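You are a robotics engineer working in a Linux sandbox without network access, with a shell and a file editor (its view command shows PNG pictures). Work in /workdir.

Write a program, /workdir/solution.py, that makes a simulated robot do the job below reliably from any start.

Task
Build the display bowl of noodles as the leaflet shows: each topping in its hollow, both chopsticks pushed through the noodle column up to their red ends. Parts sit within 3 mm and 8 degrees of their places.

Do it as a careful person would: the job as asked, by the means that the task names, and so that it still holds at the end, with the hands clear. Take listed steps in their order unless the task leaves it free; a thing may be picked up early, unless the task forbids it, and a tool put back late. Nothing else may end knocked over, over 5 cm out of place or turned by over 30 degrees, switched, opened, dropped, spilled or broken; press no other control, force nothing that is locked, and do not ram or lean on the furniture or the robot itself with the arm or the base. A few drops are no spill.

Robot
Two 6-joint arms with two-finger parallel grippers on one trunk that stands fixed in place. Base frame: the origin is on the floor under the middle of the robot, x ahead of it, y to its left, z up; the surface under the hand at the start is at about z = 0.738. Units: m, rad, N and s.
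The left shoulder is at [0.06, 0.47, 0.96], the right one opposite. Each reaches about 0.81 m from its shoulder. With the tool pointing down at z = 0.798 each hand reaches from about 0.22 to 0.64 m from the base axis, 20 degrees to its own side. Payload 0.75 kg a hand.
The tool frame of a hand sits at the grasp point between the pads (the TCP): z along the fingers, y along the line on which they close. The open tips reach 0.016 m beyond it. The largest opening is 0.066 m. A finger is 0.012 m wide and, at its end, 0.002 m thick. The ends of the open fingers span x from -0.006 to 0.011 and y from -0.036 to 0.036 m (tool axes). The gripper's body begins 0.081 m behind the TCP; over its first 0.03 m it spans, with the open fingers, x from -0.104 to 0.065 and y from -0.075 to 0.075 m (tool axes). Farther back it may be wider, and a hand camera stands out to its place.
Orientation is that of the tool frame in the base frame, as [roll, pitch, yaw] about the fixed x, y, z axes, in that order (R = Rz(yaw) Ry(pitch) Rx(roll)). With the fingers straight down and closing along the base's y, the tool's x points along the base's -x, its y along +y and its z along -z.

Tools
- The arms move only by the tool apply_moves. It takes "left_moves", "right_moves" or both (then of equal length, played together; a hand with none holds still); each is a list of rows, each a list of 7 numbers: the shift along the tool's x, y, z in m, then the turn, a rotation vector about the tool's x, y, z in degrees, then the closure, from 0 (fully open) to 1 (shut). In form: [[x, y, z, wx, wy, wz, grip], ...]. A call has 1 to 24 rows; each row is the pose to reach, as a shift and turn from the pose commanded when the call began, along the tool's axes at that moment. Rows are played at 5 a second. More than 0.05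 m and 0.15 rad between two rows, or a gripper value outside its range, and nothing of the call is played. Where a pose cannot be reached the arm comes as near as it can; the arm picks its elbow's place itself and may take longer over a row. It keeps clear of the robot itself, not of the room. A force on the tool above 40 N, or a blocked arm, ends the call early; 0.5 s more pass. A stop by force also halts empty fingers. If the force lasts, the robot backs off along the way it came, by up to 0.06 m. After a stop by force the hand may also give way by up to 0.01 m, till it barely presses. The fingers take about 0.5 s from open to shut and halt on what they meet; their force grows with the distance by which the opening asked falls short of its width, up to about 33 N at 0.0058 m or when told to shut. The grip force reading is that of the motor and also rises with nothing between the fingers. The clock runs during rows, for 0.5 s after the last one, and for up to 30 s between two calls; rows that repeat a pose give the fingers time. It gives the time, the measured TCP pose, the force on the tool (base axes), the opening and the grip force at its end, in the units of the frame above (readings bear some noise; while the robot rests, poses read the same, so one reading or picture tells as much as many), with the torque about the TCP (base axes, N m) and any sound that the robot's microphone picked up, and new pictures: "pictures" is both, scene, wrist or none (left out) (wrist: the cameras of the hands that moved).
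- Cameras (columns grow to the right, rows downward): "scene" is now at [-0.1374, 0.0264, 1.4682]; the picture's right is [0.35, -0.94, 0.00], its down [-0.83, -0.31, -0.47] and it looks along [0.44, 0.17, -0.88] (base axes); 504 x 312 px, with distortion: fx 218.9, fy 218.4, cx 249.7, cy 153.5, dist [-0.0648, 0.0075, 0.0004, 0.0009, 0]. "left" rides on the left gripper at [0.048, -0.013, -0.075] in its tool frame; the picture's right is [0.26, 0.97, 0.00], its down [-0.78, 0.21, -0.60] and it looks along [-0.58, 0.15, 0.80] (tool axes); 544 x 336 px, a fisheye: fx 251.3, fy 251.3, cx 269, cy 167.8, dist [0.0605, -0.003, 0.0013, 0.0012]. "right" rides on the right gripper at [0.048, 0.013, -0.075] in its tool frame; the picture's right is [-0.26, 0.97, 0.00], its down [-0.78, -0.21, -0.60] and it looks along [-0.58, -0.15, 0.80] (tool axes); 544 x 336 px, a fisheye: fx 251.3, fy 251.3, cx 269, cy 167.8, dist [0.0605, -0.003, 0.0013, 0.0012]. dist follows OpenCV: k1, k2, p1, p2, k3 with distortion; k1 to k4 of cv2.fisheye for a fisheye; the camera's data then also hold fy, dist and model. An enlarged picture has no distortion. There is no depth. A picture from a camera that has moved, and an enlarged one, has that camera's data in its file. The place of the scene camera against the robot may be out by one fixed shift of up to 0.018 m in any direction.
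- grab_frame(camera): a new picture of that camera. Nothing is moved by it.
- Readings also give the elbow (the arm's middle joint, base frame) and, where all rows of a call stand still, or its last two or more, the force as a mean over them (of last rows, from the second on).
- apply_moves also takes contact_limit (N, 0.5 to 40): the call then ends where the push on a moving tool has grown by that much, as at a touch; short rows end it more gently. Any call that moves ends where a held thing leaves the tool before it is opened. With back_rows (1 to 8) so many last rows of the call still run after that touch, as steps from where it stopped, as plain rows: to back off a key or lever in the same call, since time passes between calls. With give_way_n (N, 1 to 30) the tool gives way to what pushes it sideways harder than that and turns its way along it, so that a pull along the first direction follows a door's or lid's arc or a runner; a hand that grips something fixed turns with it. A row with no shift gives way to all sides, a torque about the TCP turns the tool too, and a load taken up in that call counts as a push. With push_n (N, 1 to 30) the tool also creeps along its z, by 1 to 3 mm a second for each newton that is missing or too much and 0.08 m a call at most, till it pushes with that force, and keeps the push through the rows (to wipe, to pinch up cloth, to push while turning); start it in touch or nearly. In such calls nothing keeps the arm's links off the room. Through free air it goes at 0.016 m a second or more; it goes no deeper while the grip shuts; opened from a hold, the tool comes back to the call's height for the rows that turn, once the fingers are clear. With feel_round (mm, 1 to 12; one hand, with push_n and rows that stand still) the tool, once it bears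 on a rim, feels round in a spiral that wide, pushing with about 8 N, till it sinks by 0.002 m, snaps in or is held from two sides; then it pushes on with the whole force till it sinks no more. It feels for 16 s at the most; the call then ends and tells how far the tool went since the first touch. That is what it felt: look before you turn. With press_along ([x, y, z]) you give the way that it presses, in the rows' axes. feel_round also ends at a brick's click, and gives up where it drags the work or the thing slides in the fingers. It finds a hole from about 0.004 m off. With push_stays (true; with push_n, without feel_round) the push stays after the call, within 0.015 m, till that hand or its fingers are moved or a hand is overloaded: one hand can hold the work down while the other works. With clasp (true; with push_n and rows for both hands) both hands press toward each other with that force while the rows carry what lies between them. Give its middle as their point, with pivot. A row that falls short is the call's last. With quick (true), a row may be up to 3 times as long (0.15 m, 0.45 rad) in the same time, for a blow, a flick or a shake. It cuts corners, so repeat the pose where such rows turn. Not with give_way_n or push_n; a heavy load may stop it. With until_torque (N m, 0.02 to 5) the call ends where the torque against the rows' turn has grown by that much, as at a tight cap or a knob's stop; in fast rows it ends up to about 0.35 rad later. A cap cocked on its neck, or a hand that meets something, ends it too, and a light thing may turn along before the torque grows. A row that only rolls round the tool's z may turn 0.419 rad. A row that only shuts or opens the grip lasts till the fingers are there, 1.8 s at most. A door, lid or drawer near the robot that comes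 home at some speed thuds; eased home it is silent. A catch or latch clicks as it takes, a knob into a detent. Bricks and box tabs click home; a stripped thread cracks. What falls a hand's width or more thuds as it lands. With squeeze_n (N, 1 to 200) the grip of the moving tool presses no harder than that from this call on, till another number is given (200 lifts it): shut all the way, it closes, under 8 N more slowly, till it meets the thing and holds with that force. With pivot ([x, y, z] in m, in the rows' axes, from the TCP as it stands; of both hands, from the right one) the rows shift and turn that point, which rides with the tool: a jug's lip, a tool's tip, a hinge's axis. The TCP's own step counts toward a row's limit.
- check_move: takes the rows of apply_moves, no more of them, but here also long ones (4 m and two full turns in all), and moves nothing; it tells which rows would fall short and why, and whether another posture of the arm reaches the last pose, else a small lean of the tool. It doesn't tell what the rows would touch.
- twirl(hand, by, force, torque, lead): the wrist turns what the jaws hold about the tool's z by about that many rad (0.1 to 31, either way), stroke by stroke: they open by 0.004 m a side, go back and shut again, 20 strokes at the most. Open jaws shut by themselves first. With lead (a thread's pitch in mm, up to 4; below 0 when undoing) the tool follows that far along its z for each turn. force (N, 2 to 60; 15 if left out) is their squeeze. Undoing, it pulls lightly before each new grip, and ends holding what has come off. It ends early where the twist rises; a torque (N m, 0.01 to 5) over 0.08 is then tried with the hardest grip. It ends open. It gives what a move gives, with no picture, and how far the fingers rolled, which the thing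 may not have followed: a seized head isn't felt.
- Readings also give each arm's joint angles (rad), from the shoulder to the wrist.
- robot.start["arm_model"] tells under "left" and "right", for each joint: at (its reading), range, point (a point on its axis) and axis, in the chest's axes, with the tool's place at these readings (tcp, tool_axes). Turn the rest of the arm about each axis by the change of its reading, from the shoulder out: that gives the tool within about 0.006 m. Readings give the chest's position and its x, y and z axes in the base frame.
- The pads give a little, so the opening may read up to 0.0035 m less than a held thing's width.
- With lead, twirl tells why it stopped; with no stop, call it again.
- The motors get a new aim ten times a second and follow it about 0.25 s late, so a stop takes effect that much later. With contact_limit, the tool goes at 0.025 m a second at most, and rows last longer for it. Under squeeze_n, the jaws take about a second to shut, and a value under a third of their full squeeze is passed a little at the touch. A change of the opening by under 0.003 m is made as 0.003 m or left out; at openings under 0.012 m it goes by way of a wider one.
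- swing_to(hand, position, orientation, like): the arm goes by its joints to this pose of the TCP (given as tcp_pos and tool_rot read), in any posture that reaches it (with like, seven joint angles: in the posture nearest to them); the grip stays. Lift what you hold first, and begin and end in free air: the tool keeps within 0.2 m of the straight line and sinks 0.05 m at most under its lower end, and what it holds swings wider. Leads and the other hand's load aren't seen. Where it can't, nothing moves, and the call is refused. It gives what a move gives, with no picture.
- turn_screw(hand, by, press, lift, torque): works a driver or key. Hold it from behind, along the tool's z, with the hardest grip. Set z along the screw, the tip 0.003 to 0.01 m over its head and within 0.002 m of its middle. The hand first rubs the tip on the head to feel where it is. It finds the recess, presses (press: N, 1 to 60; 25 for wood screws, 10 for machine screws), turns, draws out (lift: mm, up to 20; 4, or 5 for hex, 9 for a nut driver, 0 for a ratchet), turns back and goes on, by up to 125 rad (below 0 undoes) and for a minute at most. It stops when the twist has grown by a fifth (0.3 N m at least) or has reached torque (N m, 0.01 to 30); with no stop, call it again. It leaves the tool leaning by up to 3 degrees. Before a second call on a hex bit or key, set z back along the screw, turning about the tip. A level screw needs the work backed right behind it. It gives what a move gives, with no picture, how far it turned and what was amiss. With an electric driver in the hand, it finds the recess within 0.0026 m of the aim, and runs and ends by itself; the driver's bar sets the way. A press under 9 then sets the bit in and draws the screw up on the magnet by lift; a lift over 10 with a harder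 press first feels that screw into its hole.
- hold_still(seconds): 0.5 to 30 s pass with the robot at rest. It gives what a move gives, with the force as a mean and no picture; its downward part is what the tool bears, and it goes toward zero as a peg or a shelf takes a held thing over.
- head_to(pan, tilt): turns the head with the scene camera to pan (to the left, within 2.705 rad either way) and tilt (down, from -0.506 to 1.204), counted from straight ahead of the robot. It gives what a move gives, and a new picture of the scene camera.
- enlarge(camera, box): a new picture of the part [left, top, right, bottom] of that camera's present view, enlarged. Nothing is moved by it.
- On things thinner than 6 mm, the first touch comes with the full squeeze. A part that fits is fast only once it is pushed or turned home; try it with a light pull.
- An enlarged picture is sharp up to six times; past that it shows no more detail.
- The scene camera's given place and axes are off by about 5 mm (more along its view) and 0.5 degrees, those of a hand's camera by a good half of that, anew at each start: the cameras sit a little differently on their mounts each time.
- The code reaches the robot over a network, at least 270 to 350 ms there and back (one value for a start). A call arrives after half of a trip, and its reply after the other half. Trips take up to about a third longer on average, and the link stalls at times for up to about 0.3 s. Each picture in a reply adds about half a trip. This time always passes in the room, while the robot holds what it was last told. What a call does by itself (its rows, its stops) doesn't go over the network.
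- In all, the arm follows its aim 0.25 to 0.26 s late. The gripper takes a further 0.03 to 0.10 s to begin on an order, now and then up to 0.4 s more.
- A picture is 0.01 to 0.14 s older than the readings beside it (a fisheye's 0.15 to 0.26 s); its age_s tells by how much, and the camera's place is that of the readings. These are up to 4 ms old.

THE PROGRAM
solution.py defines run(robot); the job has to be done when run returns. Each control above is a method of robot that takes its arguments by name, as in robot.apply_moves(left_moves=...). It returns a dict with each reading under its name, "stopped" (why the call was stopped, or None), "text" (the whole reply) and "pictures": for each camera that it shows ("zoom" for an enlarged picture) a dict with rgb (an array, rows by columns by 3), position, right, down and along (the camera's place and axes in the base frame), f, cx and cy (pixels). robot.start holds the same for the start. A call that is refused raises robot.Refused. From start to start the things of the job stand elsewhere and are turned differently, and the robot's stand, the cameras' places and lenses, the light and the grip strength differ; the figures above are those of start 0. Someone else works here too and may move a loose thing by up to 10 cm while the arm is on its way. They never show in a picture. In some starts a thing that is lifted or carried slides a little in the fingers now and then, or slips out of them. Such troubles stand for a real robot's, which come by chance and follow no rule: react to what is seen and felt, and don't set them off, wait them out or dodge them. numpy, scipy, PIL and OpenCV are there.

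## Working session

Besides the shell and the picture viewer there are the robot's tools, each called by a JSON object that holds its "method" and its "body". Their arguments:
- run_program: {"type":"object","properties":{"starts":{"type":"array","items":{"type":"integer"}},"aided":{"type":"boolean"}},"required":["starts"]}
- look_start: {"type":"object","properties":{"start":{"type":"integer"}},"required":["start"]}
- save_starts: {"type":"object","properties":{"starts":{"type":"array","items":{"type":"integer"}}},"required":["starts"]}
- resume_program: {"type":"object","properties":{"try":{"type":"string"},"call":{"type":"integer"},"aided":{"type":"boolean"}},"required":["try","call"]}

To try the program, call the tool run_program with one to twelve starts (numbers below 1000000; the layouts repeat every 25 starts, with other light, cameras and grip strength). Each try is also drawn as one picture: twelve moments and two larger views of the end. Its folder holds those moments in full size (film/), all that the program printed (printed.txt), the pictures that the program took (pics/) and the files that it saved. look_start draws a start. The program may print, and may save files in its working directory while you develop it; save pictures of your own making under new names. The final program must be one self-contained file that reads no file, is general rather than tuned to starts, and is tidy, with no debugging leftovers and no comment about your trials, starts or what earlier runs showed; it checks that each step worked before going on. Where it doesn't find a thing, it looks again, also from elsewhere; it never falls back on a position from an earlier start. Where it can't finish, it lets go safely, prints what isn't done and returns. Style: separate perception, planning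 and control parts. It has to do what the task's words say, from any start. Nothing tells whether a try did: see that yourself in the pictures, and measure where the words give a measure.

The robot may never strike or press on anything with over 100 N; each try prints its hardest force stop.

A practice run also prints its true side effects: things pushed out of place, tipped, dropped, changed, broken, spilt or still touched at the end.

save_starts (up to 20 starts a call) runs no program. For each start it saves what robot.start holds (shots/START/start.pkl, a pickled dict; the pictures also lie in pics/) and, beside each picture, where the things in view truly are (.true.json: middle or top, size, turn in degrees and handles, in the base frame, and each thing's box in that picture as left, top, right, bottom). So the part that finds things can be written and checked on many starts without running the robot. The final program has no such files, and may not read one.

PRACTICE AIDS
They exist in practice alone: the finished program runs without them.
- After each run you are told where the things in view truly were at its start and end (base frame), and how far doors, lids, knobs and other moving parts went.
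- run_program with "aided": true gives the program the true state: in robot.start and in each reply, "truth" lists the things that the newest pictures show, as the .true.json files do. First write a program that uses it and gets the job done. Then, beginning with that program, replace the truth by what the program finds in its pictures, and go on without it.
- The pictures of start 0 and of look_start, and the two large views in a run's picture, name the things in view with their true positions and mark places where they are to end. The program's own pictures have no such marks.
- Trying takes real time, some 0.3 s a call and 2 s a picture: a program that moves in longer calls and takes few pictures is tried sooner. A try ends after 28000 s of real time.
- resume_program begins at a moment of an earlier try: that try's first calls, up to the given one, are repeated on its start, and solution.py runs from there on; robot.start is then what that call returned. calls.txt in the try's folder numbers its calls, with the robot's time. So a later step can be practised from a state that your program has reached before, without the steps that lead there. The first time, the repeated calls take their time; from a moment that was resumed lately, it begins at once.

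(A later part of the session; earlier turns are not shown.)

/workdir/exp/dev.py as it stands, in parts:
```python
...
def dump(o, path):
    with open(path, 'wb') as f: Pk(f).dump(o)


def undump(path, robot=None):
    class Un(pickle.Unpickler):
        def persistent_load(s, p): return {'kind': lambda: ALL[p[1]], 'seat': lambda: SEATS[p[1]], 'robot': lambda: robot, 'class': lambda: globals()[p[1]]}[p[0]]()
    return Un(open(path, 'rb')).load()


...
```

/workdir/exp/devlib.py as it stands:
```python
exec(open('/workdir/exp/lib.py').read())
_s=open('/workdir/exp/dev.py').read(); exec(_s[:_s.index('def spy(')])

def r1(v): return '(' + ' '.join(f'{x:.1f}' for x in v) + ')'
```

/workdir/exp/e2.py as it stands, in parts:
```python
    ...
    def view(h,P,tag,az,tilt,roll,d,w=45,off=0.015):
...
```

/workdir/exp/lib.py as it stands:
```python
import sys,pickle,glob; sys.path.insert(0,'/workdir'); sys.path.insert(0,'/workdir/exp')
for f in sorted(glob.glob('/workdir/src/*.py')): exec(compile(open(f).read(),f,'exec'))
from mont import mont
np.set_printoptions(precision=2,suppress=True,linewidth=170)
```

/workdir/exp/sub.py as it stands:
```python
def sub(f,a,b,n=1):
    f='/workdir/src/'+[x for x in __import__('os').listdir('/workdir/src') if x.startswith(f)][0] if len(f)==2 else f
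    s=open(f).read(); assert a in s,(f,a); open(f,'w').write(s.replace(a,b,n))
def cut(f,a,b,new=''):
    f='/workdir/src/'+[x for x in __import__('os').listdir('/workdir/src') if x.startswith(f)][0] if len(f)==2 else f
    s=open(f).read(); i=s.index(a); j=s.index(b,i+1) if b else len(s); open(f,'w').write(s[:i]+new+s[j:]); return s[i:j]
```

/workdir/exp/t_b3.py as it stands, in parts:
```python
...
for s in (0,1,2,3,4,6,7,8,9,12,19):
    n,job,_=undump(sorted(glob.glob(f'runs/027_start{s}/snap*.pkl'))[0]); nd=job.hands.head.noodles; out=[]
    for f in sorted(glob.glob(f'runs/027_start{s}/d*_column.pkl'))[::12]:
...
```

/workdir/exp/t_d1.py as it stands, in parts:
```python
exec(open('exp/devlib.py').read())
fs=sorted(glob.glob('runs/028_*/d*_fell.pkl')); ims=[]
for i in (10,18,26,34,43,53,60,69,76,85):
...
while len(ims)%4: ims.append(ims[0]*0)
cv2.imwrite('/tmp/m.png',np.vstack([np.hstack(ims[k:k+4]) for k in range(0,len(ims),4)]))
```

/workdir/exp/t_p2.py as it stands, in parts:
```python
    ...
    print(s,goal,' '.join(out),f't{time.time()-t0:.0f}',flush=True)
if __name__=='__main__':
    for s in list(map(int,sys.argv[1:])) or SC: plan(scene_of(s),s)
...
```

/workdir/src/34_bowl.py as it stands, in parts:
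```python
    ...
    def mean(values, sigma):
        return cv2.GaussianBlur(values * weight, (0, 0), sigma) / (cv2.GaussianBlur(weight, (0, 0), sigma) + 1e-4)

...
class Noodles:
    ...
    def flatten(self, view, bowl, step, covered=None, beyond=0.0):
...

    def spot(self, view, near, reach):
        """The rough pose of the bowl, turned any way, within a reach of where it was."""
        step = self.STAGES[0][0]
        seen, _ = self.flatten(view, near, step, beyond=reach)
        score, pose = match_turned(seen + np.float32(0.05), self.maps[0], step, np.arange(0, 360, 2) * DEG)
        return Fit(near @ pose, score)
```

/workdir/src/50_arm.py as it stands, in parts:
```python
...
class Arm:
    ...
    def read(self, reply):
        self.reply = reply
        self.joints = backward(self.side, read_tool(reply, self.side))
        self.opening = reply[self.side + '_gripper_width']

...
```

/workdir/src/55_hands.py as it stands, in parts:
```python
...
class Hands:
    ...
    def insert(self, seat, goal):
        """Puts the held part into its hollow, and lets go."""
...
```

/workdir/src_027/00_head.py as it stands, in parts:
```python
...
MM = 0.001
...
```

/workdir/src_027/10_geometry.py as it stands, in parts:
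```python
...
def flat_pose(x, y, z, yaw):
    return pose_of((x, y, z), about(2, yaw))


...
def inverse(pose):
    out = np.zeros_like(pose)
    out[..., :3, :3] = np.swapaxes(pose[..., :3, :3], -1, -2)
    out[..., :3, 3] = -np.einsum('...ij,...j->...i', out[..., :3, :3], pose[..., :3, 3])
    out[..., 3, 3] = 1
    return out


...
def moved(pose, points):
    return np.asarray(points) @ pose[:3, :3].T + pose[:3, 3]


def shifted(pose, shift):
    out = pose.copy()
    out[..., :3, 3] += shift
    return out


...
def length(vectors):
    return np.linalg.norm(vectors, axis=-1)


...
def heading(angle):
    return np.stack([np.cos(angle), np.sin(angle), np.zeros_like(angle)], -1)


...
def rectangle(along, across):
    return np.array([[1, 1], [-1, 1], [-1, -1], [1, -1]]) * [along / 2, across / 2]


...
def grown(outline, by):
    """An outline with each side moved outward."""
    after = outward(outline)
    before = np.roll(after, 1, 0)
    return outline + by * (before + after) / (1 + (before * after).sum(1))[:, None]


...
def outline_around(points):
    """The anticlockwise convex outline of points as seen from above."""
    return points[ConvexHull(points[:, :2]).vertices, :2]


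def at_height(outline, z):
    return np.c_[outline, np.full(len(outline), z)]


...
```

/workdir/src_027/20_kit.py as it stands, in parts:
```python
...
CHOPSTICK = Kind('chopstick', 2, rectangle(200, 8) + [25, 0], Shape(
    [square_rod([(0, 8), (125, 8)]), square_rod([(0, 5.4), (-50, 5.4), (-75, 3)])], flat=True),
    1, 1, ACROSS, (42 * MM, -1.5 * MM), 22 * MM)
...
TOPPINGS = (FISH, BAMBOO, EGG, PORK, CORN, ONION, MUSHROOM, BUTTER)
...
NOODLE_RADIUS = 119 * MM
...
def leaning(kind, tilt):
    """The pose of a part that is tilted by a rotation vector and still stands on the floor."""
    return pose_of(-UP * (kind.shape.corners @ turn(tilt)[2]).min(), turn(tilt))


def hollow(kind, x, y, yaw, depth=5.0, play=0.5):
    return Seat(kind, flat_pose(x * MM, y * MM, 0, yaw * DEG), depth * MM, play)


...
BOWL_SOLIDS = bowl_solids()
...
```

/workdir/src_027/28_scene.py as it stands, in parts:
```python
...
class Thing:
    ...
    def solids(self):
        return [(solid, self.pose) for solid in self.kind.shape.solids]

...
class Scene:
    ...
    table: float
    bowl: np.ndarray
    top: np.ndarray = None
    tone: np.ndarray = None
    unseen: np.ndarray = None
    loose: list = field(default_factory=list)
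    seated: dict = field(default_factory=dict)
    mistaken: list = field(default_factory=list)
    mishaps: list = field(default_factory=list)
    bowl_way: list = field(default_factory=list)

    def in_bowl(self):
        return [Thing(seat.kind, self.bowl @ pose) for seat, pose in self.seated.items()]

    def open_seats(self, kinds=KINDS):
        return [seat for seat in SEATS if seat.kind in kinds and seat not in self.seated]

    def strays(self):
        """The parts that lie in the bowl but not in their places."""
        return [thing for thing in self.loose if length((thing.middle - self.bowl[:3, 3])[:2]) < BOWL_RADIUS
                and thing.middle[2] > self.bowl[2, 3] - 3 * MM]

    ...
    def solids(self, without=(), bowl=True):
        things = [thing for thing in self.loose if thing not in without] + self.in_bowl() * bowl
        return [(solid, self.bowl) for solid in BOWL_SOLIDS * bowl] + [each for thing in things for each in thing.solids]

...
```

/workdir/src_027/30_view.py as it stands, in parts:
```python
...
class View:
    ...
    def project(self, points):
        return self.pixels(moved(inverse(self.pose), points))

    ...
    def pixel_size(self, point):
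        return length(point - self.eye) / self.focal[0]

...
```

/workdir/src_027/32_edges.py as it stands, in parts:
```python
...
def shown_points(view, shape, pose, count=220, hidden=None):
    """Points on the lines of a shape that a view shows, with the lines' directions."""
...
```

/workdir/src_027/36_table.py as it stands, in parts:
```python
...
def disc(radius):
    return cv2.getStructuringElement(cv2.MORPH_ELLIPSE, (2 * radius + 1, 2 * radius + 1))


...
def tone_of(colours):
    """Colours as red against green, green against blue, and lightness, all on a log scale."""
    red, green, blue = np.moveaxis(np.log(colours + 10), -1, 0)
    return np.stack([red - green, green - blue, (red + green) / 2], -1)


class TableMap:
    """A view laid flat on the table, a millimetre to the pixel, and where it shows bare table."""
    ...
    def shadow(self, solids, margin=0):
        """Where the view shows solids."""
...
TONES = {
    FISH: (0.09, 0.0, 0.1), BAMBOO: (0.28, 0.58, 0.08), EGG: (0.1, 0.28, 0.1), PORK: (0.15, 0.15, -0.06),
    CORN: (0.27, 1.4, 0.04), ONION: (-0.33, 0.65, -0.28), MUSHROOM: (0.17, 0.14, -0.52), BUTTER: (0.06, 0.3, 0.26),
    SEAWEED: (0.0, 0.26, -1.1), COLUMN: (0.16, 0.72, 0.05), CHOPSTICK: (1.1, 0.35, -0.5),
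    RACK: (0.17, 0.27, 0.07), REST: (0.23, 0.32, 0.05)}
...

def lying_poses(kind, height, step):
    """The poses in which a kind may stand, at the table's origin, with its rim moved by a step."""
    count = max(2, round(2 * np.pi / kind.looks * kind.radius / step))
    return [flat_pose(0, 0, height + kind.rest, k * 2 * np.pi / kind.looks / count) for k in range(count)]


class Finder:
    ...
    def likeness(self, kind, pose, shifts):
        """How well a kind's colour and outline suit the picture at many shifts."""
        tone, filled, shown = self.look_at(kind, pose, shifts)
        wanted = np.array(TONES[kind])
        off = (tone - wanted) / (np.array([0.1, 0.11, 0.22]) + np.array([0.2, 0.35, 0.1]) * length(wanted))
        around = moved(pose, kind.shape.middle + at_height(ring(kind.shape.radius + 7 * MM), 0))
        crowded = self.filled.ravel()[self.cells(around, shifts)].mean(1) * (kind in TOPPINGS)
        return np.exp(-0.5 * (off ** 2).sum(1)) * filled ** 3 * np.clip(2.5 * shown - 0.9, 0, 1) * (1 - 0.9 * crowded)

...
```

```bash
cd /workdir && sed -n 40,48p src/34_bowl.py && python3 - <<'E'
import sys; sys.path.insert(0,'exp')
from sub import *
sub('20','''def hollow(kind''','''def lying(kind, tilt):
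    """The same with the part's middle over the origin."""
    pose = leaning(kind, tilt)
    return shifted(pose, -moved(pose, kind.shape.middle) * [1, 1, 0])


def hollow(kind''')
sub('34','''    def spot(self''','''    def covered(self, view, bowl, points):
        """Whether a view shows something else than the pattern at a grid of points of the surface."""
        step = self.STAGES[0][0]
        known, (seen, _) = self.maps[0], self.flatten(view, bowl, step)
        off, both = (cv2.GaussianBlur(each, (0, 0), 2.0) for each in ((seen - known) ** 2, seen ** 2 + known ** 2))
        mask = cv2.morphologyEx((off > 0.45 * both + 0.1).astype(np.uint8), cv2.MORPH_CLOSE, disc(6))
        cells = ((moved(inverse(bowl), points)[..., :2] + self.HALF) / step).astype(np.float32)
        return cv2.remap(mask, cells, None, cv2.INTER_NEAREST) > 0

    def spot(self''')
E
cat > src/37_fallen.py <<'E'
# ======================================================================================
# Perception: parts that have fallen, and may lie in any way
# ======================================================================================

def resting_poses(kind, step):
    """The poses in which a kind may lie on one of its faces at the origin, with its ends moved by a step."""
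    sides = [heading(angle) * np.pi / 2 for angle in np.arange(0, 2 * np.pi / kind.turns - 0.01, np.pi / 2)]
    tilts = [np.zeros(3)] + sides * (kind is not CHOPSTICK) + [heading(0) * np.pi] * (kind in TOPPINGS)
    poses = []
    for face in (lying(kind, tilt) for tilt in tilts):
        period = 2 * np.pi / (kind.turns if abs(face[2, 2]) > 0.5 else 1)
        count = max(1, round(period * length(moved(face, kind.shape.corners)[:, :2]).max() / step))
        poses += [flat_pose(0, 0, 0, k * period / count) @ face for k in range(count)]
    return poses


class Spotter(Finder):
    """Spots where a missing part may lie: where something shows that nothing known accounts for."""

    def __init__(self, chart, scene, noodles, from_near):
        super().__init__(chart, scene, from_near)
        eye = chart.view.eye
        surface = eye + (chart.points - eye) * (eye[2] - scene.bowl[2, 3]) / (eye[2] - scene.table)
        in_bowl = length(surface - scene.bowl[:3, 3]) < NOODLE_RADIUS
        self.floor = np.where(in_bowl, scene.bowl[2, 3] + 4 * MM, scene.table)
        bowl = [(solid, scene.bowl) for solid in BOWL_SOLIDS]
        in_bowl &= chart.valid & ~chart.shadow(bowl[1:], 2) & (not from_near)
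        self.known = chart.shadow(scene.solids(bowl=False), 2) & ~chart.shadow(bowl, 2) & chart.valid
        self.known |= chart.shadow([each for thing in scene.in_bowl() + scene.strays() for each in thing.solids], 2) & in_bowl
        self.strange = (self.filled | in_bowl & noodles.covered(chart.view, scene.bowl, surface)) & ~self.known
        self.empty = (self.shown | in_bowl) & ~self.known & ~self.strange

    def signs_of(self, kind):
        """For each cell, how much it speaks for a kind lying there, from -1 to 1."""
        tone = tone_of(150 * cv2.GaussianBlur(self.colours, (0, 0), 2.0)) - tone_of(np.full(3, 150)) + self.scene.tone
        alike = tone_likeness(kind, tone)
        twins = self.chart.shadow([each for thing in self.scene.loose + self.scene.in_bowl() + self.scene.cleared
                                   if thing.kind is kind for each in thing.solids], 3)
        return (self.strange * (0.7 + 0.3 * alike) + self.known * 0.6 * alike) * ~(twins | self.behind) - self.empty

    def suspect(self, kind):
        """How likely the likeliest place of a kind is, and the thing as it would lie there."""
        signs, eye = self.signs_of(kind), self.chart.view.eye
        chosen = cv2.blur(signs, (5, 5))[::3, ::3] > 0.25
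        spots, floors = self.chart.points[::3, ::3][chosen], self.floor[::3, ::3][chosen]
        found = [(0.0, None)]
        for pose in resting_poses(kind, 6 * MM) if len(spots) else []:
            filling = moved(pose, kind.shape.filling)
            middle = filling.mean(0)
            around = at_height(grown(outline_around(moved(pose, kind.shape.corners)), 9 * MM), middle[2])
            shifts = eye + (spots - eye) * ((eye[2] - floors - middle[2]) / (eye[2] - self.scene.table))[:, None] - middle
            inner, outer = (signs.ravel()[self.cells(points, shifts)] for points in (filling, around))
            scores = inner.mean(1) - 0.7 * np.maximum(outer, 0).mean(1)
            found.append((scores.max(), Thing(kind, shifted(pose, shifts[scores.argmax()]))))
        return max(found, key=lambda pair: pair[0])
E
python3 - <<'E'
import sys; sys.path.insert(0,'/workdir/exp')
from sub import *
sub('36','''        wanted = np.array(TONES[kind])
        off = (tone - wanted) / (np.array([0.1, 0.11, 0.22]) + np.array([0.2, 0.35, 0.1]) * length(wanted))
''','')
sub('36','''return np.exp(-0.5 * (off ** 2).sum(1)) * filled''','''return tone_likeness(kind, tone) * filled''')
sub('36','''def lying_poses(''','''def tone_likeness(kind, tones):
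    wanted = np.array(TONES[kind])
    off = (tones - wanted) / (np.array([0.1, 0.11, 0.22]) + np.array([0.2, 0.35, 0.1]) * length(wanted))
    return np.exp(-0.5 * (off ** 2).sum(-1))


def standing_poses(''')
sub('36','lying_poses(','standing_poses(')
sub('28','''    mishaps: list''','''    cleared: list = field(default_factory=list)
    mishaps: list''')
E
cat > exp/t_d2.py <<'E'
exec(open('exp/devlib.py').read())
import multiprocessing as mp,time
fs=sorted(glob.glob('runs/028_*/d*_fell.pkl'))
def draw(v,items,c,half,size,txt):
    im=np.ascontiguousarray(v.rgb[...,::-1]).clip(0,255).astype(np.uint8); p=v.project(c); k=size/(2*half/v.pixel_size(c))
    im=cv2.warpAffine(im,np.array([[k,0,size/2-k*p[0]],[0,k,size/2-k*p[1]]]),(size,size))
    for sh,pose in items:
        for q in (v.project(moved(pose,shown_points(v,sh,pose,70)[0]))-p)*k+size/2: cv2.circle(im,(int(round(q[0])),int(round(q[1]))),0,(255,255,0),-1)
    cv2.putText(im,txt,(2,12),0,.42,(255,0,255),1); return im
def one(s):
    mine=[]; out=[]
    for i,f in enumerate(fs):
        if f'start{s}/' not in f: continue
        kind,new,off,last,bv,mos,views,scene,noodles,models,sk=undump(f); scene.cleared=[]; t0=time.time()
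        scene.loose=[t for k,t in enumerate(scene.loose) if k not in sk]+mine
        chart=TableMap(mos,scene.table,rectangle(0.3,0.7)+[0.47,scene.bowl[1,3]])
        sp=Spotter(chart,scene,noodles,False); sc,th=sp.suspect(kind)
        if th is None: out.append((i,kind.name,0,None,None,None)); continue
        scene.cleared=[th]; sc2,_=sp.suspect(kind)
        err=length(th.middle-np.array(new[0]['centre'])-off)*1e3 if new else -1
        if err<30: mine.append(th)
        out.append((i,f'{kind.name[:4]} {sc:.2f}/{sc2:.2f} e{err:.0f}',time.time()-t0,th.pose,draw(mos,[(kind.shape,th.pose)],th.middle,kind.shape.radius+.025,150,f'{i} {kind.name[:5]} {sc:.2f}'),err))
    return out
if __name__=='__main__':
    with mp.Pool(2) as p: res=sorted(sum(p.map(one,[10,11,13,14,15,17,18,5,7,9]),[]),key=lambda r:r[0])
    print(' | '.join(f'{r[0]} {r[1]}' for r in res), max(r[2] for r in res))
    pickle.dump({r[0]:r[3] for r in res},open('exp/suspects.pkl','wb'))
    ims=[r[4] for r in res if r[4] is not None and (r[5]<0 or r[5]>12)]
    while len(ims)%10: ims.append(ims[0]*0)
    cv2.imwrite('/tmp/m.png',np.vstack([np.hstack(ims[k:k+10]) for k in range(0,len(ims),10)]))
E
python3 exp/t_d2.py
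```

```text
    weight = valid.astype(np.float32)

    def mean(values, sigma):
        return cv2.GaussianBlur(values * weight, (0, 0), sigma) / (cv2.GaussianBlur(weight, (0, 0), sigma) + 1e-4)

    detail = mean(image, low) - mean(image, high)
    return weight * detail / np.sqrt(mean(detail ** 2, 2 * high) + 9.0)


0 fish 0.90/0.60 e9 | 1 egg  0.89/0.51 e2 | 2 egg  0.86/0.51 e13 | 3 pork 0.90/0.50 e21 | 4 pork 0.90/0.48 e20 | 5 butt 0.97/0.69 e4 | 6 seaw 0.92/0.53 e2 | 7 seaw 0.92/0.55 e2 | 8 nood 0.81/0.28 e-1 | 9 chop 0.39/0.39 e-1 | 10 chop 0.62/0.33 e-1 | 11 egg  0.87/0.64 e14 | 12 pork 0.80/0.61 e21 | 13 butt 0.95/0.78 e5 | 14 seaw 0.65/0.57 e260 | 15 seaw 0.61/0.52 e319 | 16 nood 0.89/0.43 e-1 | 17 chop 0.76/0.55 e-1 | 18 chop 0.63/0.55 e-1 | 19 fish 0.95/0.36 e8 | 20 bamb 0.87/0.41 e5 | 21 pork 0.92/0.29 e18 | 22 seaw 0.25/0.15 e290 | 23 seaw 0.72/0.53 e29 | 24 nood 0.95/0.30 e-1 | 25 chop 0.74/0.48 e-1 | 26 chop 0.76/0.48 e-1 | 27 fish 0.91/0.43 e11 | 28 bamb 0.95/0.45 e6 | 29 pork 0.76/0.75 e373 | 30 mush 0.86/0.77 e9 | 31 butt 0.93/0.82 e5 | 32 seaw 0.88/0.53 e4 | 33 nood 0.89/0.29 e-1 | 34 chop 0.55/0.43 e-1 | 35 egg  0.88/0.58 e11 | 36 pork 0.92/0.61 e20 | 37 pork 0.93/0.56 e19 | 38 swee 0.85/0.59 e15 | 39 butt 0.78/0.70 e2 | 40 seaw 0.62/0.39 e244 | 41 nood 0.94/0.25 e-1 | 42 chop 0.59/0.41 e-1 | 43 chop 0.67/0.41 e-1 | 44 fish 0.79/0.45 e11 | 45 fish 0.94/0.45 e7 | 46 bamb 0.91/0.48 e10 | 47 egg  0.86/0.41 e11 | 48 pork 0.86/0.41 e18 | 49 mush 0.78/0.28 e7 | 50 seaw 0.85/0.67 e1 | 51 nood 0.88/0.19 e-1 | 52 chop 0.56/0.21 e-1 | 53 chop 0.74/0.32 e-1 | 54 fish 0.93/0.65 e6 | 55 pork 0.91/0.40 e17 | 56 butt 0.93/0.70 e5 | 57 seaw 0.56/0.47 e574 | 58 seaw 0.85/0.64 e17 | 59 chop 0.58/0.61 e-1 | 60 chop 0.61/0.67 e-1 | 61 bamb 0.61/0.57 e124 | 62 egg  0.69/0.53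 e9 | 63 pork 0.87/0.47 e6 | 64 mush 0.91/0.61 e17 | 65 butt 0.90/0.70 e5 | 66 seaw 0.84/0.85 e13 | 67 nood 0.83/0.30 e-1 | 68 chop 0.70/0.40 e-1 | 69 chop 0.85/0.38 e-1 | 70 fish 0.90/0.67 e1 | 71 egg  0.82/0.65 e-1 | 72 butt 0.93/0.70 e1 | 73 seaw 0.74/0.64 e26 | 74 nood 0.84/0.35 e-1 | 75 chop 0.59/0.52 e-1 | 76 chop 0.53/0.41 e-1 | 77 fish 0.91/0.52 e15 | 78 swee 0.75/0.22 e3 | 79 spri 0.92/0.30 e14 | 80 butt 0.95/0.51 e11 | 81 seaw 0.52/0.19 e48 | 82 seaw 0.63/0.62 e7 | 83 nood 0.93/0.25 e-1 | 84 chop 0.60/0.33 e-1 | 85 chop 0.69/0.33 e-1 4.680981397628784
```

View /tmp/m.png

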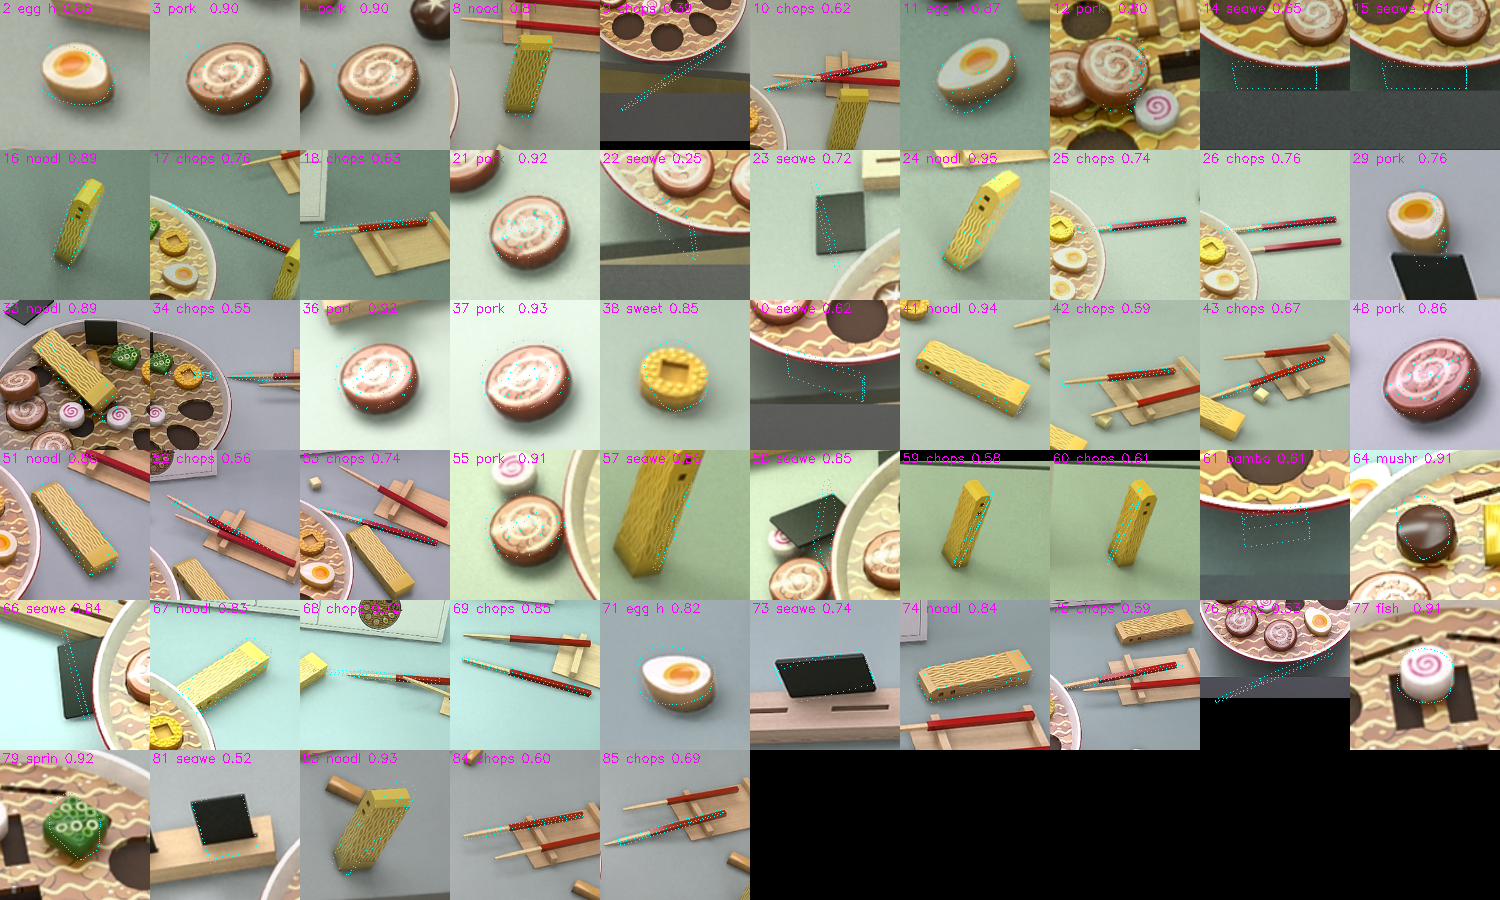

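```bash
cd /workdir && wc -l src/*.py && ls runs | tail -30
```

```text
    28 src/00_head.py
   189 src/10_geometry.py
    53 src/15_shape.py
   242 src/20_kit.py
    72 src/25_kinematics.py
    45 src/26_hand.py
    75 src/27_calibration.py
   101 src/28_scene.py
   124 src/30_view.py
   137 src/32_edges.py
   163 src/34_bowl.py
   222 src/36_table.py
    55 src/37_fallen.py
   256 src/38_eyes.py
   110 src/40_room.py
   196 src/42_transfers.py
    85 src/44_strokes.py
    47 src/46_entries.py
   161 src/50_arm.py
   373 src/55_hands.py
   116 src/60_job.py
    14 src/90_run.py
  2864 total
023_start5
024_start5
025_start5
026_start11
026_start13
026_start5
027_start0
027_start1
027_start12
027_start19
027_start2
027_start3
027_start38
027_start4
027_start6
027_start7
027_start8
027_start9
028_start10
028_start11
028_start13
028_start14
028_start15
028_start16
028_start17
028_start18
028_start2
028_start5
028_start7
028_start9
```

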